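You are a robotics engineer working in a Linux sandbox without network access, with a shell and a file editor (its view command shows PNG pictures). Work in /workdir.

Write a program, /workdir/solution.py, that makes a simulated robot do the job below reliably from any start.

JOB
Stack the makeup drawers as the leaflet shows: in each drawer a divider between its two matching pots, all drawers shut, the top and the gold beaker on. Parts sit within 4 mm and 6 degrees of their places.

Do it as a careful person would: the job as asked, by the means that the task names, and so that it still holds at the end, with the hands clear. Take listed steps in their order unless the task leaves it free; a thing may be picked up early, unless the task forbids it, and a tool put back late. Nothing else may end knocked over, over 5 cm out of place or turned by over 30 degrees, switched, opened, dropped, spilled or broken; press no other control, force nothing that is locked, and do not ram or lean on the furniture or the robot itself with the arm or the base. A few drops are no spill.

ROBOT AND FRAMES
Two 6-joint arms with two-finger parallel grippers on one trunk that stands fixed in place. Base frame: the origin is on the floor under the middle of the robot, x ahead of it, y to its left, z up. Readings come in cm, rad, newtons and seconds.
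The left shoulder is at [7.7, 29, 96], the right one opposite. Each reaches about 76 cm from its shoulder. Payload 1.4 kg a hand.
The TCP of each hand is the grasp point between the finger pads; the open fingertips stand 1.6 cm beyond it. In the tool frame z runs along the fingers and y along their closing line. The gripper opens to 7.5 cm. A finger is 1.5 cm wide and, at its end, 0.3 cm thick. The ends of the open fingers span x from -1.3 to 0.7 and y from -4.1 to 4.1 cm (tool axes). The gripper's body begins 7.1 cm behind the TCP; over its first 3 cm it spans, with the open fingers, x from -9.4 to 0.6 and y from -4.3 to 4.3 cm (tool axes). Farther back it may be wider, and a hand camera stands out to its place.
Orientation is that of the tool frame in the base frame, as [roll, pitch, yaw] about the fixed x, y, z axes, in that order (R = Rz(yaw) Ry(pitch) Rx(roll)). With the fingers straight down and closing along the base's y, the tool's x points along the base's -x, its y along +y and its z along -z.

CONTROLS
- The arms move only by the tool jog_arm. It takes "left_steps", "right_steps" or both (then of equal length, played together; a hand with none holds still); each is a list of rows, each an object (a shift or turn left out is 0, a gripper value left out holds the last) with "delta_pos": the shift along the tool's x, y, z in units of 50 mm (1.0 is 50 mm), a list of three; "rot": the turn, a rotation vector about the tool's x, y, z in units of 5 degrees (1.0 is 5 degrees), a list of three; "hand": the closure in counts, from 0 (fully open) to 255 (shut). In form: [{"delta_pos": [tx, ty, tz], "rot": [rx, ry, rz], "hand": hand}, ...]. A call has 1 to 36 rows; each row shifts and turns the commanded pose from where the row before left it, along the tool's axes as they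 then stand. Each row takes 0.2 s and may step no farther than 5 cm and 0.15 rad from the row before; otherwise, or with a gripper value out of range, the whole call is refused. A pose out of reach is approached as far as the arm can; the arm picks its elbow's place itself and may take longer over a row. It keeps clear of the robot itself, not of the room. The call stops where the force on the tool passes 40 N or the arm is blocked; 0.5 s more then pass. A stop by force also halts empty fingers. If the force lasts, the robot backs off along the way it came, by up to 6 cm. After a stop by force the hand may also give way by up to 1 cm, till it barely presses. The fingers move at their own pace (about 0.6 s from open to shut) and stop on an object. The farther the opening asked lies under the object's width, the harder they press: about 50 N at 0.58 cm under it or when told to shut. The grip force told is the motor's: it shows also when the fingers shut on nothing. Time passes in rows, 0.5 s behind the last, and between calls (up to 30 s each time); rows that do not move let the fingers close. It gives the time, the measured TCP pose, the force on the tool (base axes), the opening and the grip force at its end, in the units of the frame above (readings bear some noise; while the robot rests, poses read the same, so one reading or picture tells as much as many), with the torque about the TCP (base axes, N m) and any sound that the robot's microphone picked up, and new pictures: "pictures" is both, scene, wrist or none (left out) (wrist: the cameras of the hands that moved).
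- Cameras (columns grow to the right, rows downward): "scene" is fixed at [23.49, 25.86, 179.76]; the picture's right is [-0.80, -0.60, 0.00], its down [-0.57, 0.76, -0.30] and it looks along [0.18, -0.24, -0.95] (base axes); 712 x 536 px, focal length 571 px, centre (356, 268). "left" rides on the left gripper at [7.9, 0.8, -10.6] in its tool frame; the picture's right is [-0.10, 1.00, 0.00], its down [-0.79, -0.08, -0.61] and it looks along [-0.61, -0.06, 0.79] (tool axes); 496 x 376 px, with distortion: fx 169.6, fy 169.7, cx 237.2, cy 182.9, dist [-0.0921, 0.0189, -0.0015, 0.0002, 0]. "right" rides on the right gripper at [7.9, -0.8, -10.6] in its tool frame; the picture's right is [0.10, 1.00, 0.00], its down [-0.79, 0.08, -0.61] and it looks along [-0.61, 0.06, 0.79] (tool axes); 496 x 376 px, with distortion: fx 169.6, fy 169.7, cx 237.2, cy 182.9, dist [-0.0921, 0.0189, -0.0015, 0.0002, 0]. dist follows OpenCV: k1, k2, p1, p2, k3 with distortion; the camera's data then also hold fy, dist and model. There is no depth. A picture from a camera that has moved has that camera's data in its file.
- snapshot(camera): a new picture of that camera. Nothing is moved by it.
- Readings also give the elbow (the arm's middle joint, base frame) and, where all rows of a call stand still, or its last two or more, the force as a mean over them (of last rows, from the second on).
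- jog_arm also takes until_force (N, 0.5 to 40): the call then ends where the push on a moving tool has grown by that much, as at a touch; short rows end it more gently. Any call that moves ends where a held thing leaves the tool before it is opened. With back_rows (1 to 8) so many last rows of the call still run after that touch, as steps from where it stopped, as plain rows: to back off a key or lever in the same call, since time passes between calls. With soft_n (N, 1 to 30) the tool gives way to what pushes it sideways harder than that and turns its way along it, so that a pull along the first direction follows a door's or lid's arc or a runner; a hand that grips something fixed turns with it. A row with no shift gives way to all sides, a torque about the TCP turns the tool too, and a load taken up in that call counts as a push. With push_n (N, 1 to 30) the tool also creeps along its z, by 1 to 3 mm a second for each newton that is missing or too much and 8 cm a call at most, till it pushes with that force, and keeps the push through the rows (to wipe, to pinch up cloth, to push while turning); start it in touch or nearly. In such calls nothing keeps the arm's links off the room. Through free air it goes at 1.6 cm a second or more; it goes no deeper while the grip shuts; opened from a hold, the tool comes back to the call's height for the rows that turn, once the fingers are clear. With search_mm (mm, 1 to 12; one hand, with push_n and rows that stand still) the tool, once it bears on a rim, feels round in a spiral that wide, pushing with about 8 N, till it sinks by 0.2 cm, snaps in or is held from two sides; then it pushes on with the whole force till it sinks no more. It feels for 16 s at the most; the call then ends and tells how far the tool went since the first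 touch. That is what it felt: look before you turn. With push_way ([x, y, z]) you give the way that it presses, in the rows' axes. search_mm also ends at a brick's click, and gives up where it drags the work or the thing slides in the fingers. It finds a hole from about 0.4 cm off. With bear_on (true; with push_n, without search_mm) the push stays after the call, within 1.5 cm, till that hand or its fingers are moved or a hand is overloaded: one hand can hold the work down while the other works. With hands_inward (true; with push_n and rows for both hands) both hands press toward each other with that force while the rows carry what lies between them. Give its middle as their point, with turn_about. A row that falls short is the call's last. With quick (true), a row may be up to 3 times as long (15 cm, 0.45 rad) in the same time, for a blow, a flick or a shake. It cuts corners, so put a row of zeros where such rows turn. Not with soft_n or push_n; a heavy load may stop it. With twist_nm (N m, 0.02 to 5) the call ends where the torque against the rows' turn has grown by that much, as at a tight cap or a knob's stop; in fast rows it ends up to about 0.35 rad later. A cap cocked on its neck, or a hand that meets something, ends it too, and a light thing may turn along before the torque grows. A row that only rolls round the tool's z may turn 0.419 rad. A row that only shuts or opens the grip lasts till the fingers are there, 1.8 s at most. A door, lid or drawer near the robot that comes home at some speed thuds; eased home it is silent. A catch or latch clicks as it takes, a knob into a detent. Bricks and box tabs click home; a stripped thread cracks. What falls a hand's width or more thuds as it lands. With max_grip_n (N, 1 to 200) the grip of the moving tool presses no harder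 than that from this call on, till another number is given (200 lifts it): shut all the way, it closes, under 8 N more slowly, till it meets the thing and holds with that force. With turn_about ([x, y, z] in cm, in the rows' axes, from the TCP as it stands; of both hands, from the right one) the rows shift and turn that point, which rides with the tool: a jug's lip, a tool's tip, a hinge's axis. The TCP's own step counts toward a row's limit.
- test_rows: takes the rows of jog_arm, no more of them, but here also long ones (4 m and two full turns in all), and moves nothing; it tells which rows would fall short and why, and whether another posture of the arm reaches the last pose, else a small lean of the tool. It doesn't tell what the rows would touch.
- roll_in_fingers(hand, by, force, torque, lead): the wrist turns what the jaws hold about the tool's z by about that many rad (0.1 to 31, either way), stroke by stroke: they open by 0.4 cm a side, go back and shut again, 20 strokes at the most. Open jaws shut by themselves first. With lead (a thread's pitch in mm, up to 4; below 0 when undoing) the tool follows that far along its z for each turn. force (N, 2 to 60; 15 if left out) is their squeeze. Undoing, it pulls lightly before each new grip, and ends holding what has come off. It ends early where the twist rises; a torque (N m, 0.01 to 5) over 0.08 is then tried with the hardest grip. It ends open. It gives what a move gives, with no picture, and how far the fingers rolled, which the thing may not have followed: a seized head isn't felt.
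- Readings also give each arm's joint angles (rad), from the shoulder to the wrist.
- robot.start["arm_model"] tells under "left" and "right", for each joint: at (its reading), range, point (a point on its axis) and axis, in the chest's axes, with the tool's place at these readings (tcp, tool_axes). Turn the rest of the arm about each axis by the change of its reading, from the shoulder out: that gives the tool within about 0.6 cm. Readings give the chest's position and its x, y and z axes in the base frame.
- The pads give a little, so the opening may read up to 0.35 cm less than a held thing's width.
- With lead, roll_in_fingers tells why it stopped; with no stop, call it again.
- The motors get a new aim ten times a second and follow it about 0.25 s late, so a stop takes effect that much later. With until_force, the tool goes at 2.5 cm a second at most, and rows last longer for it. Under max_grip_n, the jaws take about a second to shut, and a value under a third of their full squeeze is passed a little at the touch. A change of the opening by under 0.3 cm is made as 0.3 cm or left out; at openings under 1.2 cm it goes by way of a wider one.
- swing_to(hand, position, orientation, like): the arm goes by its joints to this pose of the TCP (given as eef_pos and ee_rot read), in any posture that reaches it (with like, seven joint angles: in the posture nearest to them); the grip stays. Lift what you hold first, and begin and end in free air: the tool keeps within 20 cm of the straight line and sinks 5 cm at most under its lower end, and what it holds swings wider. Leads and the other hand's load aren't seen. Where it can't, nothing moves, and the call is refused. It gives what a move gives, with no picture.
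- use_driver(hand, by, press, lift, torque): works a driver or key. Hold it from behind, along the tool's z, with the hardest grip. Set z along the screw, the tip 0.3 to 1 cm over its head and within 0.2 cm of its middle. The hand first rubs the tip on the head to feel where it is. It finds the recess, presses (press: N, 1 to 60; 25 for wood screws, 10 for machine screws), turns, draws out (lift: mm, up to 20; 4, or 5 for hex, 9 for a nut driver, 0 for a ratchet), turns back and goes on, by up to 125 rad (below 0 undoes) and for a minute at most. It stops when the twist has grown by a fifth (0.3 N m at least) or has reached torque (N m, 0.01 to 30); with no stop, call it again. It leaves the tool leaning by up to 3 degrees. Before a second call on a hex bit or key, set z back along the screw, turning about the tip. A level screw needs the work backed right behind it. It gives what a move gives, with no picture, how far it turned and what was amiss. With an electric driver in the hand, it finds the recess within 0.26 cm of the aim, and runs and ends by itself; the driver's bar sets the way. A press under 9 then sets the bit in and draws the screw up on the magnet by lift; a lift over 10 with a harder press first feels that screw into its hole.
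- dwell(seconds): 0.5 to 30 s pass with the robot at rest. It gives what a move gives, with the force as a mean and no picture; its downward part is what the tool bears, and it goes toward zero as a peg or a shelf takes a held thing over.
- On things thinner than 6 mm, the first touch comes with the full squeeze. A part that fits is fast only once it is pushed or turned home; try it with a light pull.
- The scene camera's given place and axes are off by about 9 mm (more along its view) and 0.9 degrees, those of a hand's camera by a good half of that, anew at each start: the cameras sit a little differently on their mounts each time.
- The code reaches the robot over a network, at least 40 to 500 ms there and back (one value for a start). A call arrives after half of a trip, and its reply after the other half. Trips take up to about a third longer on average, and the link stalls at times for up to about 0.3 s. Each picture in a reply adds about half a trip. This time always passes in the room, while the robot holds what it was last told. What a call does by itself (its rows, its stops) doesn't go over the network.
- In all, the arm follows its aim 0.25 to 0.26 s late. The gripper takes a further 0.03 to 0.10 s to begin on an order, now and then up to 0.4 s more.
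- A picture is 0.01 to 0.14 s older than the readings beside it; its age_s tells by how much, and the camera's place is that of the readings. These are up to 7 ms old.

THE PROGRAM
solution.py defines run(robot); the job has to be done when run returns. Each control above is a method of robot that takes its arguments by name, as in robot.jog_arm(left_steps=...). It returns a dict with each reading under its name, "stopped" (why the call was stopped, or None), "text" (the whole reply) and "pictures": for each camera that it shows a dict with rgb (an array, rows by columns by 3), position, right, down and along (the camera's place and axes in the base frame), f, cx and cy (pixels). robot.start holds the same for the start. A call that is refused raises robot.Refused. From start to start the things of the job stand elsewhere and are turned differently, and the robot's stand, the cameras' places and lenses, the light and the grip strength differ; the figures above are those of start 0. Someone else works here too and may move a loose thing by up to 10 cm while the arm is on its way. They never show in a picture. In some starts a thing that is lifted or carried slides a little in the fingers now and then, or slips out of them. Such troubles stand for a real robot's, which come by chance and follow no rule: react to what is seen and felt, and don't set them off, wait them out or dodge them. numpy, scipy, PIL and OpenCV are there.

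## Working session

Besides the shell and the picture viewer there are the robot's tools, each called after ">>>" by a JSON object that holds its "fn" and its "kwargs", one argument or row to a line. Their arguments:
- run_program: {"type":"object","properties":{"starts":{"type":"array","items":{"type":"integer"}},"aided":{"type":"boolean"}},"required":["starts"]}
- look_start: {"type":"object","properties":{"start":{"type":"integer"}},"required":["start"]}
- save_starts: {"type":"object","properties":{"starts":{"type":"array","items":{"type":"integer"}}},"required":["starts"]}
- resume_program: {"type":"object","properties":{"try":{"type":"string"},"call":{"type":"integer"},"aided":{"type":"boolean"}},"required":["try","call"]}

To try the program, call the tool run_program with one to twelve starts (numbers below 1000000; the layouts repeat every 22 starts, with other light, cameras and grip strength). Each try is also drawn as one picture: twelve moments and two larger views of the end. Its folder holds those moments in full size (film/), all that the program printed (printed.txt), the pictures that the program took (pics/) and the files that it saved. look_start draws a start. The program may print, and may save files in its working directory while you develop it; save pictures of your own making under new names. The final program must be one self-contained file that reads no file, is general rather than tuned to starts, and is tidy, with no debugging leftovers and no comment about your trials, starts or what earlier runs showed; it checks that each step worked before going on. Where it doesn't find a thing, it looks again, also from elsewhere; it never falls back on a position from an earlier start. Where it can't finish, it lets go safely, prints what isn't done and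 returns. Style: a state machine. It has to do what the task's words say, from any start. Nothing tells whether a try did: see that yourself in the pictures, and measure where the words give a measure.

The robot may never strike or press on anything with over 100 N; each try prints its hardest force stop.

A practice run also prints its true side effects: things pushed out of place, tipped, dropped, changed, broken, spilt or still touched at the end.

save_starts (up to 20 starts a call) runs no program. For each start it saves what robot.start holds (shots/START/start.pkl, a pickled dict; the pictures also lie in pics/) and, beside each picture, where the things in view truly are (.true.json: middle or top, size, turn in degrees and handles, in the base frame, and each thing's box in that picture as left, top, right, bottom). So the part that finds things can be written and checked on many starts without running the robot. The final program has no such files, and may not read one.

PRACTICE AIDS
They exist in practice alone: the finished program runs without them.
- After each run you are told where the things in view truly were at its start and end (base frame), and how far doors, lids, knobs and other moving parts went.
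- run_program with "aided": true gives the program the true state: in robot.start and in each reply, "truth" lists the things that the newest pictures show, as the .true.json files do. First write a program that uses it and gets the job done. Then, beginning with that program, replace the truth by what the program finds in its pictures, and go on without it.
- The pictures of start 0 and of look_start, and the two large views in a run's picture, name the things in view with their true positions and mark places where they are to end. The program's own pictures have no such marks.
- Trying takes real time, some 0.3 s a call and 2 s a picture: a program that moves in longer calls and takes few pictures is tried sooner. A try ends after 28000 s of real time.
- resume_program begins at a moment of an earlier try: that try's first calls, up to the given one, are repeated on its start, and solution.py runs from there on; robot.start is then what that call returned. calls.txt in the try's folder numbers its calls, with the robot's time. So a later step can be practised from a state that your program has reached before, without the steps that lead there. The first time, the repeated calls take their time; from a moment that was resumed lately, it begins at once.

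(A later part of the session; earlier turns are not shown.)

```bash
cd /workdir && cat src/b_view.py src/c_arm.py
```

```text
# ---------------------------------------------------------------------------------- pictures

EDGE_BLURS = (6, 4, 2.5, 1.3)
EDGE_BINS = 12
EDGE_NOISE = 1.0
MAT_COLOUR = np.float32([116, 132, 112])
# The least and the greatest hue, saturation and brightness.
COLOURS = {'yellow': ((39, 0.35, 0.15), (66, 1, 9)), 'blue': ((190, 0.25, 0.15), (230, 1, 9)),
           'pink': ((315, 0.18, 0.25), (355, 0.65, 9)), 'wood': ((25, 0.345, 0.1), (39, 0.7, 9)),
           'gold': ((14, 0.58, 0.02), (50, 1, 9)), 'brass': ((22, 0.33, 0.1), (62, 1, 9)),
           'white': ((0, 0, 0.42), (360, 0.17, 9)), 'black': ((0, 0, 0), (360, 0.5, 0.3)),
           'green': ((80, 0.08, 0.2), (150, 0.3, 9))}


class View:
    """One picture with its lens, and the searches for edges and colours in it."""

    def __init__(self, picture):
        self.image = self.balanced(picture['rgb'].astype(np.float32))
        self.size = np.array(self.image.shape[1::-1])
        self.focal = np.array([picture['f'], picture.get('fy', picture['f'])])
        self.middle = np.array([picture['cx'], picture['cy']])
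        self.distortion = list(picture.get('dist', (0, 0, 0, 0)))[:4]
        axes = np.array([picture['right'], picture['down'], picture['along']]).T
        self.told = pose(nearest_rotation(axes), picture['position'])
        self.covered = np.zeros(self.image.shape[:2], np.uint8)
        self.hsv = cv2.cvtColor(cv2.GaussianBlur(self.image, (0, 0), 0.7) / 255, cv2.COLOR_RGB2HSV)
        self.ridges, self.maps, self.masks = None, {}, {}
        self.random = np.random.default_rng(0)

    @staticmethod
    def balanced(image):
        """The picture with its colour cast and brightness set by the green mat."""
        small = cv2.resize(image, None, fx=0.25, fy=0.25, interpolation=cv2.INTER_AREA)
        mat = cv2.inRange(cv2.cvtColor(small / 255, cv2.COLOR_RGB2HSV), (55, 0.07, 0.25), (185, 0.35, 0.95)) > 0
        return image * (MAT_COLOUR / np.median(small[mat], axis=0)) if mat.mean() > 0.008 else image

    def project(self, points):
        """Pixels of points that are given in the camera's frame."""
        depth = np.maximum(points[..., 2], 0.5)
        x, y = points[..., 0] / depth, points[..., 1] / depth
        k1, k2, p1, p2 = self.distortion
        r2 = x * x + y * y
        scale = 1 + r2 * (k1 + k2 * r2) + 2 * (p1 * y + p2 * x)
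        return np.stack([x * scale + p2 * r2, y * scale + p1 * r2], -1) * self.focal + self.middle

    def rays(self, pixels):
        lens = np.array([[self.focal[0], 0, self.middle[0]], [0, self.focal[1], self.middle[1]], [0, 0, 1]])
        flat = cv2.undistortPoints(np.float64(pixels).reshape(-1, 1, 2), lens, np.float64(self.distortion))
        return np.c_[flat[:, 0], np.ones(len(flat))]

    def cells(self, pixels):
        cell = np.clip(pixels + 0.5, 0, self.size - 1).astype(int)
        return cell[..., 1], cell[..., 0]

    def shows(self, points):
        pixels = self.project(points)
        inside = (pixels > 5).all(-1) & (pixels < self.size - 6).all(-1) & (points[..., 2] > 2.5)
        return inside & (self.covered[self.cells(pixels)] == 0)

    def cover(self, points):
        """Leaves the outline of these points out of all searches."""
        hull = cv2.convexHull(np.clip(self.project(points), -2000, 2000).round().astype(np.int32))
        cv2.fillConvexPoly(self.covered, hull, 1)
        cv2.polylines(self.covered, [hull], True, 1, 5)

    def colour_mask(self, colour):
        if colour not in self.masks:
            self.masks[colour] = cv2.inRange(self.hsv, *np.float64(COLOURS[colour]))
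        return self.masks[colour]

    def has_colour(self, colour, points):
        return self.colour_mask(colour)[self.cells(self.project(points))] > 0

    def normals(self, points, directions):
        pixels = self.project(points)
        along = self.project(points + 0.05 * directions) - pixels
        along /= length(along)[..., None] + 1e-9
        return pixels, along[..., ::-1] * (1, -1)

    def edge_map(self, blur):
        """For each direction, how near each pixel is to an edge that runs that way."""
        if self.ridges is None:
            light = np.log(cv2.GaussianBlur(self.image, (0, 0), 0.8) + 12)
            light = 1.5 * light - 0.92 * light.mean(2, keepdims=True)
            dx, dy = (cv2.Sobel(light, cv2.CV_32F, i, 1 - i) / 8 for i in (1, 0))
            even, odd = (dx * dx - dy * dy).sum(2), 2 * (dx * dy).sum(2)
            power, angle = np.hypot(even, odd), np.arctan2(odd, even) / 2
            row, column = np.indices(power.shape, dtype=np.float32)
            strength = power / (power + 0.04 ** 2) * (self.covered == 0)
            for way in (-1, 1):
                strength *= power >= cv2.remap(power, column + way * np.cos(angle), row + way * np.sin(angle),
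                                               cv2.INTER_LINEAR)
            self.ridges = [strength * np.cos(angle - k * np.pi / EDGE_BINS) ** 16 for k in range(EDGE_BINS)]
        if blur not in self.maps:
            disc = cv2.getStructuringElement(cv2.MORPH_ELLIPSE, (2 * int(blur) + 1,) * 2)
            maps = np.array([cv2.GaussianBlur(cv2.dilate(ridge, disc), (0, 0), 0.6 * blur) for ridge in self.ridges])
            self.maps[blur] = maps - 0.6 * maps.mean(0)
        return self.maps[blur]

    def edge_bins(self, points, directions):
        normal = self.normals(points, directions)[1]
        return np.round(np.arctan2(normal[..., 1], normal[..., 0]) / np.pi * EDGE_BINS).astype(int) % EDGE_BINS

    def edge_score(self, points, bins, blur):
        return self.edge_map(blur)[(bins, *self.cells(self.project(points)))].mean(-1)

    def pixel_jacobian(self, T, points):
        """How the pixels of a body at T move with a twist in its own frame (n x 2 x 6)."""
        pixels = self.project(carry(T @ from_twist(np.eye(7, 6) * 1e-4), points))
        return np.moveaxis(pixels[:6] - pixels[6], 0, -1) / 1e-4

    def seek(self, T, points, directions, cov):
        """The twist, likely under cov, that best lays a body's edges on the picture's. A wide search."""
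        chosen = self.random.permutation(len(points))[:140]
        points, directions, root = points[chosen], directions[chosen], np.linalg.cholesky(cov)
        moves = (self.pixel_jacobian(T, points) @ root).reshape(-1, 6)
        stiffness = moves.T @ moves / len(points)
        doubt = np.sqrt(np.trace(stiffness))
        if doubt < 1.2:
            return np.zeros(6)
        bins = self.edge_bins(carry(T, points), directions @ T[:3, :3].T)
        trials = self.random.normal(size=(int(np.clip(250 * doubt, 500, 5000)), 6)) * 1.2
        trials[0] = 0
        for blur in np.repeat([blur for blur in EDGE_BLURS if blur < max(doubt, 2.6)], 2):
            score = self.edge_score(carry(T @ from_twist(trials @ root.T), points), bins, blur)
            best = trials[np.argsort(0.004 * (trials ** 2).sum(1) - score)[:30]]
            scatter = np.linalg.cholesky(np.linalg.inv(stiffness / (0.35 * blur) ** 2 + 4 * np.eye(6)))
            trials = np.repeat(best, int(np.clip(3 * doubt, 15, 50)), 0)
            trials = np.vstack([best, trials + self.random.normal(size=trials.shape) @ scatter.T])
        return root @ best[0]

    def nearest_edges(self, pixels, normals, reach):
        """How far along each normal the next edge lies, and its contrast."""
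        offsets = np.arange(-reach - 1, reach + 1.01, 0.5)
        profile = 0
        for aside in (-1.5, 0, 1.5):
            where = (pixels + aside * normals[:, ::-1] * (1, -1))[:, None] + normals[:, None] * offsets[:, None]
            profile = profile + cv2.remap(self.image, where.astype(np.float32), None, cv2.INTER_CUBIC) / 3
        slope, offsets = length(profile[:, 2:] - profile[:, :-2]), offsets[2:-2]
        before, here, after = slope[:, :-2], slope[:, 1:-1], slope[:, 2:]
        merit = ((here > before) & (here >= after)) * np.sqrt(here) * np.exp(-0.5 * (offsets / (0.6 * reach)) ** 2)
        pick = np.arange(len(pixels)), merit.argmax(1)
        between = (before - after)[pick] / np.minimum((before - 2 * here + after)[pick], -1e-6) / 4
        return offsets[pick[1]] + np.clip(between, -0.25, 0.25), here[pick] * (merit[pick] > 0)

    def refine(self, T, points, directions, cov, twist):
        """Fits a body's edges closely. Returns its twist from T and that twist's covariance."""
        prior = np.linalg.inv(cov)
        for reach in (3, 3, 2, 2, 2):
            now = T @ from_twist(twist)
            pixels, normals = self.normals(carry(now, points), directions @ now[:3, :3].T)
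            miss, contrast = self.nearest_edges(pixels, normals, reach)
            slopes = np.einsum('ni,nij->nj', normals, self.pixel_jacobian(now, points))
            trust = np.clip((contrast - 4) / 20, 0, 1) ** 2 / EDGE_NOISE ** 2
            step = np.zeros(6)
            for _ in range(4):
                weights = trust / (1 + ((miss - slopes @ step) / (0.25 * reach)) ** 2)
                after = np.linalg.inv(prior + slopes.T @ (slopes * weights[:, None]))
                step = after @ (slopes.T @ (weights * miss) - prior @ twist)
            twist = twist + step
        return twist, after



# ---------------------------------------------------------------------------------- arms

FINGERS_DOWN = np.diag([-1.0, 1.0, -1.0])
FULL_OPENING = 7.5


# One finger as rings of corners from its tip back, with its pad in the plane y = 0.
FINGER = np.array([[(front, 0, z), (min(front, 0.55), thick, z), (back, 0.2, z), (back, 0, z)]
                   for z, front, back, thick in ((1.65, 0.4, -0.75, 0.2), (-1.35, 0.75, -3.1, 0.55),
                                                 (-5.1, 0.9, -5.6, 2.2))])


def fingers(points, opening):
    """Points of one finger, placed on both fingers of the tool."""
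    return np.stack([(points + Y * opening / 2) * (1, side, 1) for side in (-1, 1)])


def hand_points(opening):
    """Points on the fingers, the gripper's body and the camera, in the tool's frame."""
    along = np.r_[0:1:7j, 1.25:2:4j]
    rings = np.apply_along_axis(lambda values: np.interp(along, range(3), values), 0, FINGER)
    across = np.linspace(0, 1, 5)[:, None, None, None]
    finger = (rings[:, :2] * (1 - across) + rings[:, :1:-1] * across).reshape(-1, 3)
    body = patch(np.r_[-9.4:0.9:9j], np.r_[-4.4:4.4:8j], -6.6)
    for z in (-8.5, -10.5, -13, -16):
        body += patch((-9.4, 0.9), np.r_[-4.4:4.4:6j], z) + patch((-7, -4.4, -2), (-4.4, 4.4), z)
    camera = [point for z in (-9.6, -12.8) for point in patch((3, 5, 7, 8.5, 10), (-2, 0, 2), z)]
    return np.vstack([*fingers(finger, opening), body, camera])


class Stopped(Exception):
    """The robot ended a move early."""


class Linkage:
    """Kinematics of one arm. Angles count from the posture with upright upper arm and fingers down."""

    AXES = np.array([Z, Y, Y, Y, X, Z])

    def __init__(self, start, side):
        model, joints = start['arm_model'][side], [0, 1, 3, 4, 5, 6]
        upright = np.array([0, 0, 1, 1, 1, 0]) * np.pi / 2
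        chest = pose(np.array(start['chest axes']).T, start['chest position'])
        moved, points, signs = chest, [], []
        for joint, reading, own_axis in zip(joints, upright, self.AXES):
            point, axis = np.array(model['point'][joint]), np.array(model['axis'][joint])
            points.append(carry(moved, point[None])[0])
            signs.append(np.sign(moved[:3, :3] @ axis @ own_axis))
            rotation = spin(axis / length(axis), reading - model['at'][joint])
            moved = moved @ pose(rotation, point - rotation @ point)
        points[4] = points[5] = np.r_[points[5][:2], points[4][2]]
        self.foot = points[0]
        self.links = np.diff(points + [carry(moved, np.array([model['tcp']]))[0]], axis=0)
        self.limits = np.sort((np.array(model['range'])[joints] - upright[:, None]) * np.c_[signs])

    def forward(self, angles):
        """The tool's pose, and the twist that each joint gives it per rad."""
        T, twists = pose(place=self.foot), []
        for axis, rotation, link in zip(self.AXES, turn(self.AXES * np.c_[angles]), self.links):
            along = T[:3, :3] @ axis
            twists.append(np.r_[np.cross(T[:3, 3], along), along])
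            T = T @ pose(rotation, rotation @ link)
        return T @ pose(FINGERS_DOWN), np.array(twists).T

    def solve(self, T):
        """Joint angles for tool poses, and how much farther the arm could stretch."""
        neck, upper, fore, hand, _, tool = self.links
        rotation = T[..., :3, :3] @ FINGERS_DOWN
        wrist = T[..., :3, 3] - rotation @ tool - self.foot
        heading = np.arctan2(wrist[..., 1], wrist[..., 0])
        cos, sin = np.cos(heading)[..., None], np.sin(heading)[..., None]
        ahead = cos * rotation[..., 0, :] + sin * rotation[..., 1, :]
        aside = cos * rotation[..., 1, :] - sin * rotation[..., 0, :]
        pitch = np.arctan2(ahead[..., 2], rotation[..., 2, 2])
        out = length(wrist[..., :2]) - neck[0] - hand[2] * np.sin(pitch)
        up = wrist[..., 2] - neck[2] - hand[2] * np.cos(pitch)
        a, b, span = length(upper), length(fore), np.hypot(out, up)
        bend = np.arccos(np.clip((span ** 2 - a * a - b * b) / (2 * a * b), -1, 1))
        shoulder = np.arctan2(out, up) - np.arctan2(b * np.sin(bend), a + b * np.cos(bend))
        elbow = bend - np.arctan2(fore[0], fore[2])
        angles = np.stack([heading, shoulder, elbow, pitch - shoulder - elbow,
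                           -np.arcsin(np.clip(aside[..., 2], -1, 1)),
                           np.arctan2(aside[..., 0], aside[..., 1])], -1)
        return angles, a + b - span


class Arm:
    """One arm: sends it rows, and tells where its tool and camera truly are."""

    USUAL_ANGLES = np.array([0, 0.55, -0.2, -0.55, 0, 0])
    USUAL_FRICTION = np.array([0.14, 0.4, 0.16, 0.17, 0.24, 0.16]) * DEG
    PLAY = 0.125 * DEG

    def __init__(self, robot, side, estimate):
        self.robot, self.side, self.estimate = robot, side, estimate
        self.linkage = Linkage(robot.start, side)
        # Joint errors are an offset, a gain and a ripple, plus a drift that changes with each move.
        self.joint_slot = estimate.add(np.r_[2, 2, 2, 2.5, 2.5, 2.5, [1.2] * 6, [0.3] * 12] * DEG)
        self.drift_slot = estimate.add(np.full(6, 0.1 * DEG))
        self.foot_slot = estimate.add(spread(0.8, 0.5))
        self.mount_slot = estimate.add(spread(1.0, 0.4))
        self.reading = self.aim = self.pose_in(robot.start)
        self.angles = self.linkage.solve(self.reading)[0]
        self.opening = robot.start[side + '_width']
        self.mount = inverse(self.reading) @ View(robot.start['pictures'][side]).told
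        self.lag = 0.0
        self.sag, self.friction = 0.25 * DEG * np.eye(6)[1], self.USUAL_FRICTION
        self.held = None

    def pose_in(self, reply):
        rotation = Rotation.from_euler('xyz', reply[self.side + '_ee_rot']).as_matrix()
        return pose(rotation, reply[self.side + '_eef_pos'])

    def joint_terms(self, angles):
        return np.stack([np.ones_like(angles), angles - self.USUAL_ANGLES, np.sin(2 * angles), np.cos(2 * angles)], -2)

    def joint_errors(self, angles):
        mean = self.estimate.mean
        smooth = (self.joint_terms(angles) * mean[self.joint_slot].reshape(4, 6)).sum(-2)
        return smooth + mean[self.drift_slot] + self.lag * np.eye(6)[0]

    def foot_error(self):
        foot = pose(place=self.linkage.foot)
        return foot @ from_twist(self.estimate.mean[self.foot_slot]) @ inverse(foot)

    def locate(self):
        """The true pose of the tool, and its Jacobian in the filter."""
        T, twists = self.linkage.forward(self.angles + self.joint_errors(self.angles))
        by_term = np.hstack([twists * terms for terms in self.joint_terms(self.angles)])
        jacobian = self.estimate.jacobian(self.joint_slot, by_term)
        jacobian[:, self.drift_slot], jacobian[:, self.foot_slot] = twists, adjoint(pose(place=self.linkage.foot))
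        return self.foot_error() @ T, jacobian

    @property
    def tool(self):
        return self.locate()[0]

    def camera(self):
        T, jacobian = self.locate()
        T = T @ self.mount @ from_twist(self.estimate.mean[self.mount_slot])
        jacobian[:, self.mount_slot] = adjoint(T)
        return T, jacobian

    def angles_for(self, goals):
        """What the joints read when the tool is truly at the goals, and the slack to the limits of reach."""
        true, spare = self.linkage.solve(inverse(self.foot_error()) @ goals)
        angles = true - self.joint_errors(true - self.joint_errors(true))
        low, high = self.linkage.limits.T
        return angles, np.minimum(np.minimum(angles - low, high - angles).min(-1), spare / 12)

    def take_in(self, reply):
        self.reading = self.pose_in(reply)
        self.opening = reply[self.side + '_width']
        angles = self.linkage.solve(self.reading)[0]
        keep = np.exp(-np.abs(angles - self.angles).sum() / 0.6)
        jitter = np.hypot([0.06, 0.04, 0.04, 0.05, 0.05, 0.08], 0.1 * (1 - keep)) * DEG
        self.estimate.fade(self.drift_slot, 0.8 * keep, np.diag(jitter ** 2))
        self.lag = np.clip(self.lag - (angles[0] - self.angles[0]), -self.PLAY, self.PLAY)
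        self.angles = angles

    def play(self, aims, opening=None, look=False, **options):
        """Runs through commanded poses, a row or more for each. Returns the last reply."""
        rows = []
        for far in list(aims) + [aims[-1]] * look:
            for aim in line(self.aim, far, 4.5, 0.14):
                twist = to_twist(inverse(self.aim) @ aim)
                rows.append({'delta_pos': (twist[:3] / 5).tolist(), 'rot': (twist[3:] / DEG / 5).tolist()})
                self.aim = aim
        if opening is not None:
            rows[0]['hand'] = int(round(255 * (1 - min(opening, FULL_OPENING) / FULL_OPENING)))
        while rows:
            now, rows = rows[:36], rows[36:]
            if look and not rows:
                options['pictures'] = 'wrist'
            reply = self.robot.jog_arm(**{self.side + '_steps': now}, **options)
            self.take_in(reply)
            if reply['stopped']:
                self.aim = self.reading
                raise Stopped(reply['stopped'])
        return reply

    def follow(self, goals, learn=0.35, **options):
        """Moves the tool through true poses, leading each joint by its sag, friction and play.

        In free air the given share of the miss at the end is learnt; in touch it should be 0.
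        """
        angles = self.angles_for(np.array(goals))[0]
        ways = np.tanh(np.diff(angles, axis=0, prepend=[self.angles]) * len(goals) / (0.1 * DEG))
        angles[:, 0] += np.abs(ways[:, 0]) * self.lag + ways[:, 0] * self.PLAY
        reply = self.play([self.linkage.forward(row)[0] for row in angles - self.sag + ways * self.friction], **options)
        miss = np.clip(self.angles - angles[-1], -2.5 * DEG, 2.5 * DEG)
        self.sag = self.sag + learn * miss
        self.friction = np.clip(self.friction - min(learn, 1 - learn) / 3 * miss * ways[-1],
                                0.6 * self.USUAL_FRICTION, 2 * self.USUAL_FRICTION)
        return reply

    def grip(self, opening, **options):
        return self.play([self.aim], opening=opening, **options)
```

```bash
cd /workdir && cat src/d_world.py src/e_plan.py
```

```text
# ---------------------------------------------------------------------------------- what is where

DRAWER_COLOURS = ('yellow', 'blue', 'pink')
TABLE_GRID = np.stack(np.meshgrid(np.arange(12, 80, 0.5), np.arange(-66, 66, 0.5), MAT_TOP), -1).reshape(-1, 3)
SLIDE = spread((0.05, 0.01, 0.05), np.array([0.1, 0.6, 0.1]))
FEWEST_POINTS = 16
GOOD_MATCH = 0.22
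SURE_MATCH = 0.3
CLEAR_MATCH = 0.42
MODEL_ERROR = np.diag(spread(0.015, 0.1) ** 2)


class Part:
    """A part of the job. Its pose is kept relative to its holder: an arm, the tower's base or the room."""

    def __init__(self, kind, colour, estimate):
        self.kind, self.colour, self.shape, self.estimate = kind, colour, SHAPES[kind], estimate
        self.patches = [(colour if name == 'own' else name, points) for name, points in self.shape.patches.items()]
        self.slot = estimate.add(np.zeros(6))
        self.holder = self.rest = None
        self.facing = self.merit = 0.0

    def __str__(self):
        return f'{self.colour} {self.kind}'

    @property
    def found(self):
        return self.rest is not None

    @property
    def relative(self):
        return self.rest @ from_twist(self.estimate.mean[self.slot])

    @property
    def pose(self):
        return self.locate()[0]

    def locate(self):
        T, jacobian = self.holder.locate() if self.holder else (np.eye(4), np.zeros((6, len(self.estimate.mean))))
        T = T @ self.relative
        jacobian[:, self.slot] = adjoint(T)
        return T, jacobian

    def put(self, T, sd, holder=None):
        self.holder, self.rest = holder, inverse(holder.locate()[0]) @ T if holder else T
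        self.estimate.reset(self.slot, sd)

    def forget(self):
        self.holder, self.rest, self.merit = None, None, 0.0

    def doubt(self, sd, frame=np.eye(4)):
        """Allows for an unseen move, with standard deviations in a frame on the part."""
        self.estimate.fade(self.slot, 1, adjoint(frame) @ np.diag(np.square(sd)) @ adjoint(frame).T)

    def relabel(self, angle):
        """Turns the part's own axes about its upright."""
        self.rest = self.rest @ pose(spin(Z, angle))
        self.estimate.remap(self.slot, adjoint(pose(spin(Z, -angle))))


class World:
    """The parts, and how pictures improve what is known of them and of the cameras."""

    def __init__(self, robot):
        self.robot, self.estimate = robot, Filter()
        self.arms = [Arm(robot, side, self.estimate) for side in ('left', 'right')]
        self.scene_slot = self.estimate.add(spread((0.9, 0.9, 1.5), 0.9))
        self.scene_told = View(robot.start['pictures']['scene']).told
        self.mat_rays = None
        kinds = [('base', 'wood'), ('top', 'wood'), ('frame', 'wood'), ('frame', 'wood')]
        kinds += [('drawer', colour) for colour in DRAWER_COLOURS] + [('beaker', 'gold'), ('rack', 'black')]
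        kinds += [('pot', colour) for colour in DRAWER_COLOURS * 2] + [('divider', 'white')] * 3
        self.parts = [Part(kind, colour, self.estimate) for kind, colour in kinds]
        self.base, self.rack = self.parts[0], self.parts[kinds.index(('rack', 'black'))]

    def known(self):
        return [part for part in self.parts if part.found]

    def scene_camera(self):
        T = self.scene_told @ from_twist(self.estimate.mean[self.scene_slot])
        return T, self.estimate.jacobian(self.scene_slot, adjoint(T))

    # The mat

    def find_mat(self, view):
        green = cv2.morphologyEx(view.colour_mask('green'), cv2.MORPH_OPEN, np.ones((5, 5)))
        table = np.zeros_like(green)
        table[view.cells(view.project(carry(inverse(view.told), TABLE_GRID)))] = 1
        green &= cv2.dilate(table, np.ones((9, 9)))
        _, labels, stats, _ = cv2.connectedComponentsWithStats(green)
        pieces = [i for i in range(1, len(stats)) if stats[i, 4] > 0.05 * stats[1:, 4].max()]
        if pieces:
            self.mat_rays = view.rays(cv2.convexHull(cv2.findNonZero(np.isin(labels, pieces).astype(np.uint8))))

    def on_mat(self, shape, T, margin):
        """Whether the whole foot of a shape stands on the mat, for one pose or for each of many."""
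        eye = self.scene_camera()[0]
        rays = self.mat_rays @ eye[:3, :3].T
        rim = eye[:2, 3] + rays[:, :2] * (MAT_TOP - eye[2, 3]) / rays[:, 2:]
        middle, size, angle = cv2.minAreaRect(rim.astype(np.float32))
        mat = pose(spin(Z, angle * DEG), (*middle, 0))
        return (np.abs(carry(inverse(mat) @ T, shape.foot)[..., :2]) < np.array(size) / 2 - margin).all((-1, -2))

    def lay(self, part, T, sd, turn_sd):
        """Notes a part as standing near T: level if it is all on the mat, else perhaps over the mat's edge."""
        level = self.on_mat(part.shape, T, 0.3)
        foot = MAT_TOP + 0.4 * (part.kind == 'divider') - 0.3 * (not level)
        height, tilt = (0.04, 0.25) if level else (0.3, 4)
        part.put(pose(spin(Z, yaw_of(T)), (*T[:2, 3], foot)), spread((sd, sd, height), np.r_[tilt, tilt, turn_sd]))

    # Following parts by their edges

    def in_sight(self, view, eye, part, T, points=None):
        """Which of a part's points, by default those on its edges, a camera can see if the part stands at T."""
        shape, viewpoint = part.shape, (inverse(T) @ eye)[:3, 3]
        points, seen = (shape.points, shape.edges_from(viewpoint)) if points is None else (points, True)
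        seen = seen & view.shows(carry(inverse(eye) @ T, points)) & ~shape.hides(points, viewpoint, -0.02)
        for other in self.known():
            if other is not part and seen.any():
                back = inverse(other.pose)
                if length((back @ T)[:3, 3]) < 24:
                    seen[seen] = ~other.shape.hides(carry(back @ T, points[seen]), (back @ eye)[:3, 3], 0.03)
        return seen

    def colour_share(self, view, eye, part, T):
        """How far the part shows the colours that it should have. Its own colour counts the most."""
        result = 1.0
        for (colour, points), least in zip(part.patches, (0.25, 0.75)):
            points = points[self.in_sight(view, eye, part, T, points + 0.05 * Z)]
            if len(points) > 2:
                result *= min(1, least + 1.5 * (1 - least) * view.has_colour(colour, carry(inverse(eye) @ T, points)).mean())
        return result

    def relation(self, camera, part):
        """The part's pose in the camera's frame, with the Jacobian and covariance of its twist."""
        (eye, eye_jacobian), (T, jacobian) = camera(), part.locate()
        jacobian = adjoint(inverse(T)) @ (jacobian - eye_jacobian)
        return inverse(eye) @ T, jacobian, self.estimate.spread_of(jacobian) + MODEL_ERROR

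    def fit(self, view, eye, part, T, cov):
        """Looks for the part near the pose T. Returns its twist from there, the covariance and a merit."""
        shape, relative = part.shape, inverse(eye) @ T
        seen = self.in_sight(view, eye, part, T)
        if seen.sum() < FEWEST_POINTS:
            return None
        twist = view.seek(relative, shape.points[seen], shape.directions[seen], cov)
        if length(twist) > 0.2:
            seen = self.in_sight(view, eye, part, T @ from_twist(twist))
        if seen.sum() < FEWEST_POINTS:
            return None
        points, directions = shape.points[seen], shape.directions[seen]
        twist, after = view.refine(relative, points, directions, cov, twist)
        relative = relative @ from_twist(twist)
        points, directions = carry(relative, points), directions @ relative[:3, :3].T
        merit = view.edge_score(points, view.edge_bins(points, directions), EDGE_BLURS[-1])
        return twist, after, merit * self.colour_share(view, eye, part, eye @ relative)

    def follow(self, view, camera, part):
        """Improves the estimates by one part in one picture. Returns how well it matched, None if not in sight."""
        _, jacobian, cov = self.relation(camera, part)
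        result = self.fit(view, camera()[0], part, part.pose, cov)
        if result is None:
            return None
        twist, after, merit = result
        if part.shape.turns == 1 and part.facing < 0.3:
            reverse = self.fit(view, camera()[0], part, part.pose @ from_twist(twist) @ pose(spin(Z, np.pi)),
                               np.diag(spread(0.1, 1) ** 2))
            if reverse and max(merit, reverse[2]) > SURE_MATCH:
                part.facing += merit - reverse[2]
            if part.facing < -0.02:
                part.facing *= -1
                part.relabel(np.pi)
                return self.follow(view, camera, part)
        if merit > GOOD_MATCH:
            self.estimate.absorb(jacobian, cov, twist, after)
        part.merit = max(merit, part.merit - 0.1) if merit > GOOD_MATCH else merit
        return merit

    def align(self, view, camera):
        """Roughly corrects a camera's pose by all standing parts at once."""
        eye = camera()[0]
        sight = [(part, self.in_sight(view, eye, part, part.pose)) for part in self.known()
                 if not isinstance(part.holder, Arm) and length(part.pose[:3, 3] - eye[:3, 3]) < 48]
        if sum(seen.sum() for _, seen in sight) < 100:
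            return
        anchor = max(sight, key=lambda pair: pair[1].sum())[0]
        relative, jacobian, cov = self.relation(camera, anchor)
        if np.trace(cov[:3, :3]) < 0.45 ** 2:
            return
        moves = [(inverse(anchor.pose) @ part.pose, part.shape, seen) for part, seen in sight]
        points = np.vstack([carry(T, shape.points[seen]) for T, shape, seen in moves])
        directions = np.vstack([shape.directions[seen] @ T[:3, :3].T for T, shape, seen in moves])
        twist = view.seek(relative, points, directions, cov)
        after = np.linalg.inv(np.linalg.inv(cov) + np.diag(spread(0.25, 0.8) ** -2))
        self.estimate.absorb(jacobian, cov, twist, after)

    def hand_view(self, arm, reply):
        """The picture of an arm's camera, with the gripper left out."""
        view = View(reply['pictures'][arm.side])
        to_eye = inverse(arm.camera()[0]) @ arm.tool
        for piece in (FINGER[:2], FINGER[1:]):
            for finger in fingers(piece.reshape(-1, 3), arm.opening):
                view.cover(carry(to_eye, finger))
        view.cover(carry(to_eye, np.array([(x, y, z) for x, y in oblong(3.2, 6.2, (-2.2, 0)) for z in (-5.4, -16)])))
        return view

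    def find_fingers(self, arm, reply):
        """Measures where the camera sits on the gripper by the outline of the open fingers."""
        view = View(reply['pictures'][arm.side])
        share = np.linspace(0.03, 0.97, 14)[:, None, None]
        starts, ends = FINGER[[0, 0, 1, 1], [1, 3, 1, 3]], FINGER[[1, 1, 2, 2], [1, 3, 1, 3]]
        points = fingers((starts + (ends - starts) * share).reshape(-1, 3), arm.opening).reshape(-1, 3)
        directions = fingers(np.tile(ends - starts, (len(share), 1)), 0).reshape(-1, 3)
        directions /= length(directions)[:, None]
        (eye, eye_jacobian), (tool, jacobian) = arm.camera(), arm.locate()
        jacobian = adjoint(inverse(tool)) @ (jacobian - eye_jacobian)
        cov, relative = self.estimate.spread_of(jacobian) + np.diag(spread(0.04, 0.01) ** 2), inverse(eye) @ tool
        twist, after = view.refine(relative, points, directions, cov, view.seek(relative, points, directions, cov))
        self.estimate.absorb(jacobian, cov, twist, after)

    def observe(self, view, camera):
        """Follows all parts that a picture shows, the nearest first. Returns how well each matched."""
        self.align(view, camera)
        eye = camera()[0][:3, 3]
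        near = sorted(self.known(), key=lambda part: length(part.pose[:3, 3] - eye) - part.shape.size[0])
        merits = {part: self.follow(view, camera, part) for part in near if length(part.pose[:3, 3] - eye) < 36}
        self.drop_doubles()
        return merits

    def drop_doubles(self):
        """Forgets the less certain of two loose parts that are thought to be in one place."""
        loose = sorted((part for part in self.known() if not part.holder), key=lambda part: part.merit)
        for weak, strong in itertools.combinations(loose, 2):
            if weak.found and weak.shape is strong.shape and length((weak.pose - strong.pose)[:3, 3]) < 2:
                weak.forget()

    def look(self, arm, reply):
        """Takes in the picture that came with a move. Returns it, and how well each part matched."""
        view, held = self.hand_view(arm, reply), arm.held
        if held:
            held.doubt(SLIDE, inverse(held.relative))
        merits = self.observe(view, arm.camera)
        if held and (merits[held] or 0) < SURE_MATCH:
            held.doubt(10 * SLIDE, inverse(held.relative))
            merits[held] = self.follow(view, arm.camera, held)
        return view, merits

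    # Finding parts anywhere on the table

    def guesses(self, view, eye, part):
        """The few poses on the table at which the picture looks most like the part."""
        shape, to_eye = part.shape, inverse(eye)
        if part.kind == 'divider':
            slots = [self.rack.pose @ shift(x, 0, 0.4) for x in (-4, 0, 4) if self.rack.found]
            return [T for T in slots if all(length(other.pose[:3, 3] - T[:3, 3]) > 1.5
                                            for other in self.known() if other.kind == 'divider' and other is not part)]
        tops = carry(to_eye, TABLE_GRID + shape.patches['own'][0, 2] * Z)
        coloured = (view.shows(tops) & view.has_colour(part.colour, tops)).reshape(264, -1).astype(np.float32)
        near = cv2.blur(coloured, (5, 5)).ravel() > 0.4
        places = TABLE_GRID[near & (length(tops) < 0.22 * view.focal[0] + 15)]
        for other in self.known():
            if other is not part and other.holder is None:
                places = places[(np.abs(carry(inverse(other.pose), places)[:, :2]) > other.shape.size[:2] + 0.8).any(1)]
        yaws = np.arange(0, 360 / shape.turns, 7.5 if shape.turns < 24 else 360) * DEG
        poses = pose(spin(Z, yaws)[:, None], places).reshape(-1, 4, 4)
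        shares = [view.has_colour(colour, carry(to_eye @ poses, points)).mean(-1) for colour, points in part.patches]
        order = np.argsort(-sum(shares))
        order = order[shares[0][order] > 0.5][:8000]
        poses, share = poses[order], sum(shares)[order]
        upper = np.flatnonzero(shape.points[:, 2] >= shape.patches['own'][0, 2] - 0.01)
        upper = upper[::len(upper) // 70 + 1]
        points = carry(to_eye @ poses, shape.points[upper])
        bins = view.edge_bins(points, shape.directions[upper] @ np.swapaxes((to_eye @ poses)[:, :3, :3], 1, 2))
        poses = poses[np.argsort(-view.edge_score(points, bins, 2.5) - 0.4 * share)]
        best = []
        while len(poses) and len(best) < 8:
            best.append(poses[0])
            poses = poses[(length(poses[:, :3, 3] - poses[0, :3, 3]) > 2) | (poses[:, :3, 0] @ poses[0, :3, 0] < 0.8)]
        return best

    def search(self, view, camera, part):
        """Searches the whole picture for a part. Notes it where it matches better than where it was thought to be."""
< truncated lines 284-296 >
...rit = 0.0, min(merit, 0.36 if length(T[:3, 3] - eye[:3, 3]) > 36 else 1)
        relative, jacobian, cov = self.relation(camera, part)
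        seen = self.in_sight(view, eye, part, T)
        self.estimate.absorb(jacobian, cov, *view.refine(relative, part.shape.points[seen], part.shape.directions[seen],
                                                         cov, to_twist(inverse(part.pose) @ T)))
        return True

# ---------------------------------------------------------------------------------- planning

TILTS = np.array([-12, 0, 10, 19, 28, 37, 46]) * DEG
WEDGE = 19 * DEG
PICK_LIFT = 5.5
PUT_DOWN_COST = 6.0
SPOT_GRID = np.arange(28, 62, 2.5), np.arange(-45, 50, 2.5), np.arange(0, 360, 15) * DEG


class Grips:
    """Ways to hold a kind of part: tool poses in the part's frame, each with its width and a cost.

    A hold is the point of the part's top that is gripped, the side that the camera is on in degrees,
    the width and the depth of the grip, and its cost. Each is tried with the tool tilted in its plane.
    """

    def __init__(self, holds, squeeze):
        poses, widths, costs = [], [], []
        for (top, heading, width, depth, cost), tilt in itertools.product(holds, TILTS):
            rotation = spin(Z, heading * DEG - np.pi) @ spin(Y, -tilt) @ FINGERS_DOWN
            on_pad = np.array([-0.15, 0, 1.65]) - 0.6 * depth * np.array([np.sin(WEDGE), 0, np.cos(WEDGE)])
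            poses.append(pose(rotation, top - 0.4 * depth * Z - rotation @ on_pad))
            widths.append(width)
            costs.append(cost + ((tilt - 14 * DEG) / (22 * DEG)) ** 2)
        self.poses, self.widths, self.costs, self.squeeze = np.array(poses), np.array(widths), np.array(costs), squeeze


def frame_holds(top, side_cost):
    return ([((0, 3.95, top), heading, 0.6, 2.8, 0) for heading in (0, 180)]
            + [((x, y, top), heading, 1.2, 2.8, side_cost) for x in (-6.5, 6.5)
               for y, heading in ((0.4, 90), (-0.4, -90))])


def round_holds(top, width, depth):
    return [((0, 0, top), heading, width, depth, 0) for heading in range(0, 360, 15)]


GRIPS = {
    'base': Grips(frame_holds(PLINTH + LEVEL, 1.5), 60),
    'frame': Grips(frame_holds(LEVEL, 0.3), 45),
    'drawer': Grips([((x, y, 3.6), heading, 0.26, 2.3, 0.7 * ((x > 0) == (heading == 0)))
                     for x in (-2.5, 2.5) for y in (-3.75, 3.75) for heading in (0, 180)]
                    + [((x, 0, 3.6), heading, 0.26, 2.3, 0.3) for x in (-5.65, 5.65) for heading in (90, -90)], 40),
    'top': Grips([((0, 0, 3.8), heading, 0.55, 1.8, 0) for heading in (90, -90)]
                 + [((0, 0, 3.8), heading, 5.9, 1.8, 7) for heading in (0, 180)], 40),
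    'divider': Grips([((0, 0, 3.1), heading, 0.4, 1.6, 0) for heading in (90, -90)], 40),
    'pot': Grips(round_holds(2.7, 3.8, 1.6), 25),
    'beaker': Grips(round_holds(7.0, 4.3, 2.5), 20),
}


# A drawer comes down a little open, and a divider with its back end first.
LEAD_INS = {'drawer': shift(y=-0.4), 'divider': pose(spin(X, -4 * DEG), (0, -0.17, 0.25))}


class Step:
    """One part of the leaflet: its seat on the part below, and the height at which it first meets that part."""

    def __init__(self, kind, colour, support=None, seat=np.eye(4), mouth=0.0):
        self.kind, self.colour, self.support, self.seat, self.mouth = kind, colour, support, seat, mouth
        self.in_tower = support.in_tower @ seat if support else seat
        self.lead_in = LEAD_INS.get(kind, np.eye(4))
        self.part, self.done = None, False

    def __str__(self):
        return f'{self.colour} {self.kind} at {self.in_tower[2, 3]:.0f} cm'

    def takes(self, part):
        return (part.kind, part.colour) == (self.kind, self.colour)

    @property
    def hover(self):
        return self.mouth + (2.8 if self.kind in ('drawer', 'divider', 'pot', 'beaker') else 2)


def leaflet():
    steps = [Step('base', 'wood')]
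    frame, foot = steps[0], PLINTH
    for colour in DRAWER_COLOURS:
        drawer = Step('drawer', colour, frame, shift(0, -0.32, foot + FRAME_FLOOR), LEVEL - FRAME_FLOOR)
        steps += [drawer, Step('divider', 'white', drawer, shift(z=DRAWER_FLOOR), 3.3)]
        steps += [Step('pot', colour, drawer, shift(x, 0, DRAWER_FLOOR), 3.3) for x in (-2.88, 2.88)]
        kind = 'top' if colour == DRAWER_COLOURS[-1] else 'frame'
        frame, foot = Step(kind, 'wood', frame, shift(z=foot + LEVEL), 0.8), 0
        steps.append(frame)
    return steps + [Step('beaker', 'gold', frame, shift(-3.3, 0, 0.6), 0.7)]


class Transfer:
    """A plan for one arm to take a part with one grip, to its seat or to a spot on the mat."""

    def __init__(self, cost, arm, part, grip, relabel, spot=None):
        grips = GRIPS[part.kind]
        self.cost, self.arm, self.part, self.relabel, self.spot = cost, arm, part, relabel, spot
        self.grip, self.width, self.squeeze = grips.poses[grip], grips.widths[grip], grips.squeeze


def overlap(points, obstacles, margin):
    """How far each set of points would have to rise to clear the obstacles, given as (shape, pose)."""
    depths = [shape.depth_in(carry(inverse(T), points), margin).max(-1) for shape, T in obstacles]
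    return np.max(depths + [MAT_TOP - points[..., 2].min(-1)], axis=0)


def gap(shape, T, other_shape, other):
    """The free room between the outline of a shape, at one or many poses, and that of another."""
    rooms = []
    for relative, own, far in ((inverse(other) @ T, other_shape, shape), (inverse(T) @ other, shape, other_shape)):
        rooms.append(np.abs(relative[..., :2, 3]) - own.size[:2] - np.abs(relative[..., :2, :2]) @ far.size[:2])
    return np.max(rooms, axis=(0, -1))


class Planner:
    """Chooses the tower's site, the arm and grip for each part, and paths over what is on the table."""

    def __init__(self, world, steps):
        self.world, self.steps, self.site = world, steps, None
        self.seat_costs = {step: self.seat_cost(step) for step in steps}

    def seat_cost(self, step):
        """The grips' costs, infinite where the hand would meet the tower at the part's seat."""
        grips, stand = GRIPS[step.kind], shift(z=MAT_TOP)
        tower = [(SHAPES[earlier.kind], stand @ earlier.in_tower) for earlier in self.steps[:self.steps.index(step)]]
        points = np.array([carry(stand @ step.in_tower @ grip, hand_points(width + 0.9))
                           for grip, width in zip(grips.poses, grips.widths)])
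        return (grips.costs + np.where(overlap(points, tower, 0.3) < -0.15, 0, np.inf)
                + 1.0 * (overlap(points, tower, 0.6) > -0.3))

    def obstacles(self, skip):
        return [(part.shape, part.pose) for part in self.world.known() if part is not skip]

    @staticmethod
    def reach_cost(arm, tools, lift):
        slack = np.minimum(arm.angles_for(tools)[1], arm.angles_for(raised(tools, lift))[1])
        return np.where(slack > 0.06, np.square(np.clip(0.3 - slack, 0, None) / 0.16), np.inf)

    def pick_costs(self, arm, part, careful=True):
        """For each grip, what it costs to take the part where it is, and which of its like turns is best."""
        grips, angles = GRIPS[part.kind], np.arange(part.shape.turns) * 2 * np.pi / part.shape.turns
        tools = part.pose @ pose(spin(Z, angles))[:, None] @ grips.poses
        costs = self.reach_cost(arm, tools, PICK_LIFT) + 0.15 * arm.angles_for(tools)[0][..., 5] ** 2
        if careful:
            others, worked_out = self.obstacles(part), {}
            for index in zip(*np.nonzero(np.isfinite(costs))):
                key = tuple(tools[index][:3].round(2).ravel() + 0.0)
                if key not in worked_out:
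                    worked_out[key] = self.crowding(part, tools[index], grips.widths[index[1]], others)
                costs[index] += worked_out[key]
        return costs.min(0), angles[costs.argmin(0)]

    def crowding(self, part, tool, width, others):
        """The cost of what is in the way of the open hand."""
        points = carry(tool, hand_points(self.opening(part, width)))
        others = [(shape, T) for shape, T in others if length(T[:2, 3] - tool[:2, 3]) < 24]
        if overlap(points, [(part.shape, part.pose)], 0.1) > 0 or overlap(points, others, 0.15) > 0:
            return np.inf
        return 1.5 * sum(overlap(points, others, margin) > -0.3 for margin in (0.5, 1.0))

    def opening(self, part, width):
        """How far the fingers open around a part: less inside the tower than on the mat."""
        return min(width + (1.1 if part.holder is self.world.base else 1.6), FULL_OPENING)

    def place_costs(self, arm, step, goals):
        costs = np.full(goals.shape[:-2] + self.seat_costs[step].shape, np.inf)
        usable = np.isfinite(self.seat_costs[step])
        tools = goals[..., None, :, :] @ GRIPS[step.kind].poses[usable]
        costs[..., usable] = self.reach_cost(arm, tools, step.hover) + self.seat_costs[step][usable]
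        return costs

    def free_spots(self, part, xs, ys, yaws):
        """Poses on the mat for a part (places x yaws), with the room that is left around each."""
        places = np.array(list(itertools.product(xs, ys, [MAT_TOP])))
        spots = pose(spin(Z, yaws), places[:, None])
        taken = self.obstacles(part)
        if self.site is not None and part is not self.world.base:
            taken.append((SHAPES['base'], self.site))
        room = np.min([gap(part.shape, spots, shape, T) for shape, T in taken], axis=0)
        return spots, np.where(self.world.on_mat(part.shape, spots, 0.8), room, -1)

    def choose_site(self):
        """Puts the tower where all its parts can be brought at the least cost."""
        sites, room = self.free_spots(self.world.base, np.arange(30, 56, 1.5), np.arange(-20, 22, 2.0),
                                      np.arange(-180, 1, 15) * DEG)
        sites, room = sites[room > 1.2], room[room > 1.2]
        total = 1.0 * np.clip(6 - room, 0, None) ** 2 + 3 * (1 + sites[:, 1, 0])
        waiting = self.world.known()
        for step in self.steps:
            part = next((part for part in waiting if step.takes(part)), None)
            if part is None:
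                continue
            waiting.remove(part)
            hopeful = total < total.min(initial=np.inf) + 25
            total, sites = total[hopeful], sites[hopeful]
            options = []
            for arm in self.world.arms:
                place = self.place_costs(arm, step, sites @ step.in_tower)
                options.append((place + self.pick_costs(arm, part, step.kind == 'base')[0]).min(-1))
                options.append(place.min(-1) + PUT_DOWN_COST * (10 if step.kind == 'divider' else 1.5))
            total = total + np.min(options, axis=0)
        self.site_cost = total.min(initial=np.inf)
        self.site = sites[total.argmin()] if np.isfinite(total).any() else None
        return self.site is not None

    def goal(self, step):
        return step.support.part.pose @ step.seat if step.support else self.site

    def transfer(self, step, parts):
        """The cheapest way to bring one of these parts to its seat, or to where it can be gripped anew."""
        places = {arm: self.place_costs(arm, step, self.goal(step)) for arm in self.world.arms}
        picks = {(arm, part): self.pick_costs(arm, part) for arm in self.world.arms for part in parts}
        plans = []
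        for (arm, part), (pick, relabels) in picks.items():
            grip = (pick + places[arm]).argmin()
            plans.append(Transfer((pick + places[arm])[grip], arm, part, grip, relabels[grip]))
        if min(plan.cost for plan in plans) > PUT_DOWN_COST + 2 and step.kind != 'divider':
            plans += [self.put_down(arm, part, *pick, places) for (arm, part), pick in picks.items()
                      if np.isfinite(pick[0]).any()]
        best = min(plans, key=lambda plan: plan.cost)
        return best if np.isfinite(best.cost) else None

    def put_down(self, arm, part, pick, relabels, places):
        """The best spot on the mat from which a second grip can take the part on."""
        grips = GRIPS[part.kind]
        spots, room = self.free_spots(part, *SPOT_GRID)
        free = room > 1.2

        def best_grip(hand, costs):
            usable = np.argsort(costs)[:min(24, np.isfinite(costs).sum())]
            total = np.full(room.shape + costs.shape, np.inf)
            reach = self.reach_cost(hand, spots[free][:, None] @ grips.poses[usable], PICK_LIFT)
            total[(*(index[:, None] for index in np.nonzero(free)), usable)] = reach + costs[usable]
            return total.min(-1), total.argmin(-1)

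        first, grip = best_grip(arm, pick + grips.costs)
        second = np.min([best_grip(hand, costs)[0] for hand, costs in places.items()], axis=0)
        second = np.tile(second.reshape(len(spots), part.shape.turns, -1).min(1), part.shape.turns)
        way = length(spots[..., :2, 3] - part.pose[:2, 3])
        total = PUT_DOWN_COST + first + second + 0.3 * np.clip(5 - room, 0, None) ** 2 + 0.02 * way
        best = np.unravel_index(total.argmin(), total.shape)
        return Transfer(total[best], arm, part, grip[best], relabels[grip[best]], spots[best])

    def spot_for_load(self, arm):
        """The nearest free spot on the mat where an arm can set down what it holds."""
        spots, room = self.free_spots(arm.held, *SPOT_GRID)
        cost = (self.reach_cost(arm, spots @ inverse(arm.held.relative), PICK_LIFT) + np.where(room > 1.2, 0, np.inf)
                + 0.3 * np.clip(5 - room, 0, None) ** 2 + 0.05 * length(spots[..., :2, 3] - arm.held.pose[:2, 3]))
        return spots[np.unravel_index(cost.argmin(), cost.shape)] if np.isfinite(cost).any() else None

    def path(self, arm, goal, clearance=1.8):
        """Tool poses from where an arm is to a goal, carrying its load just over all that lies between."""
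        start = arm.tool
        first, last = arm.linkage.solve(start)[0], arm.linkage.solve(goal)[0]
        count = int(max(np.abs(last - first).max() / 0.1, length(goal[:3, 3] - start[:3, 3]) / 2.2)) + 1
        ramp = np.r_[0, 0.1, 0.4, 0.9:count + 0.1, count + 0.4, count + 0.7, count + 0.8]
        shares = ramp / ramp[-1]
        tools = np.array([arm.linkage.forward(first + (last - first) * share)[0] for share in shares])
        tools[:, 2, 3] = start[2, 3] + (goal[2, 3] - start[2, 3]) * shares
        points = hand_points(arm.opening)
        if arm.held:
            points = np.vstack([points, carry(arm.held.relative, arm.held.shape.underside)])
        needed = overlap(carry(tools, points), self.obstacles(arm.held), 1.2) + clearance
        way = np.r_[0, np.cumsum(length(np.diff(carry(tools, points[::20]), axis=0)).max(-1))]
        lifts = np.clip((needed - 0.8 * np.clip(np.abs(way - way[:, None]) - 2.5, 0, None)).max(1), 0, None)
        tools = raised(tools, lifts)
        return line(start, tools[0], 1.0) + list(tools) + line(tools[-1], goal, 1.0)
```

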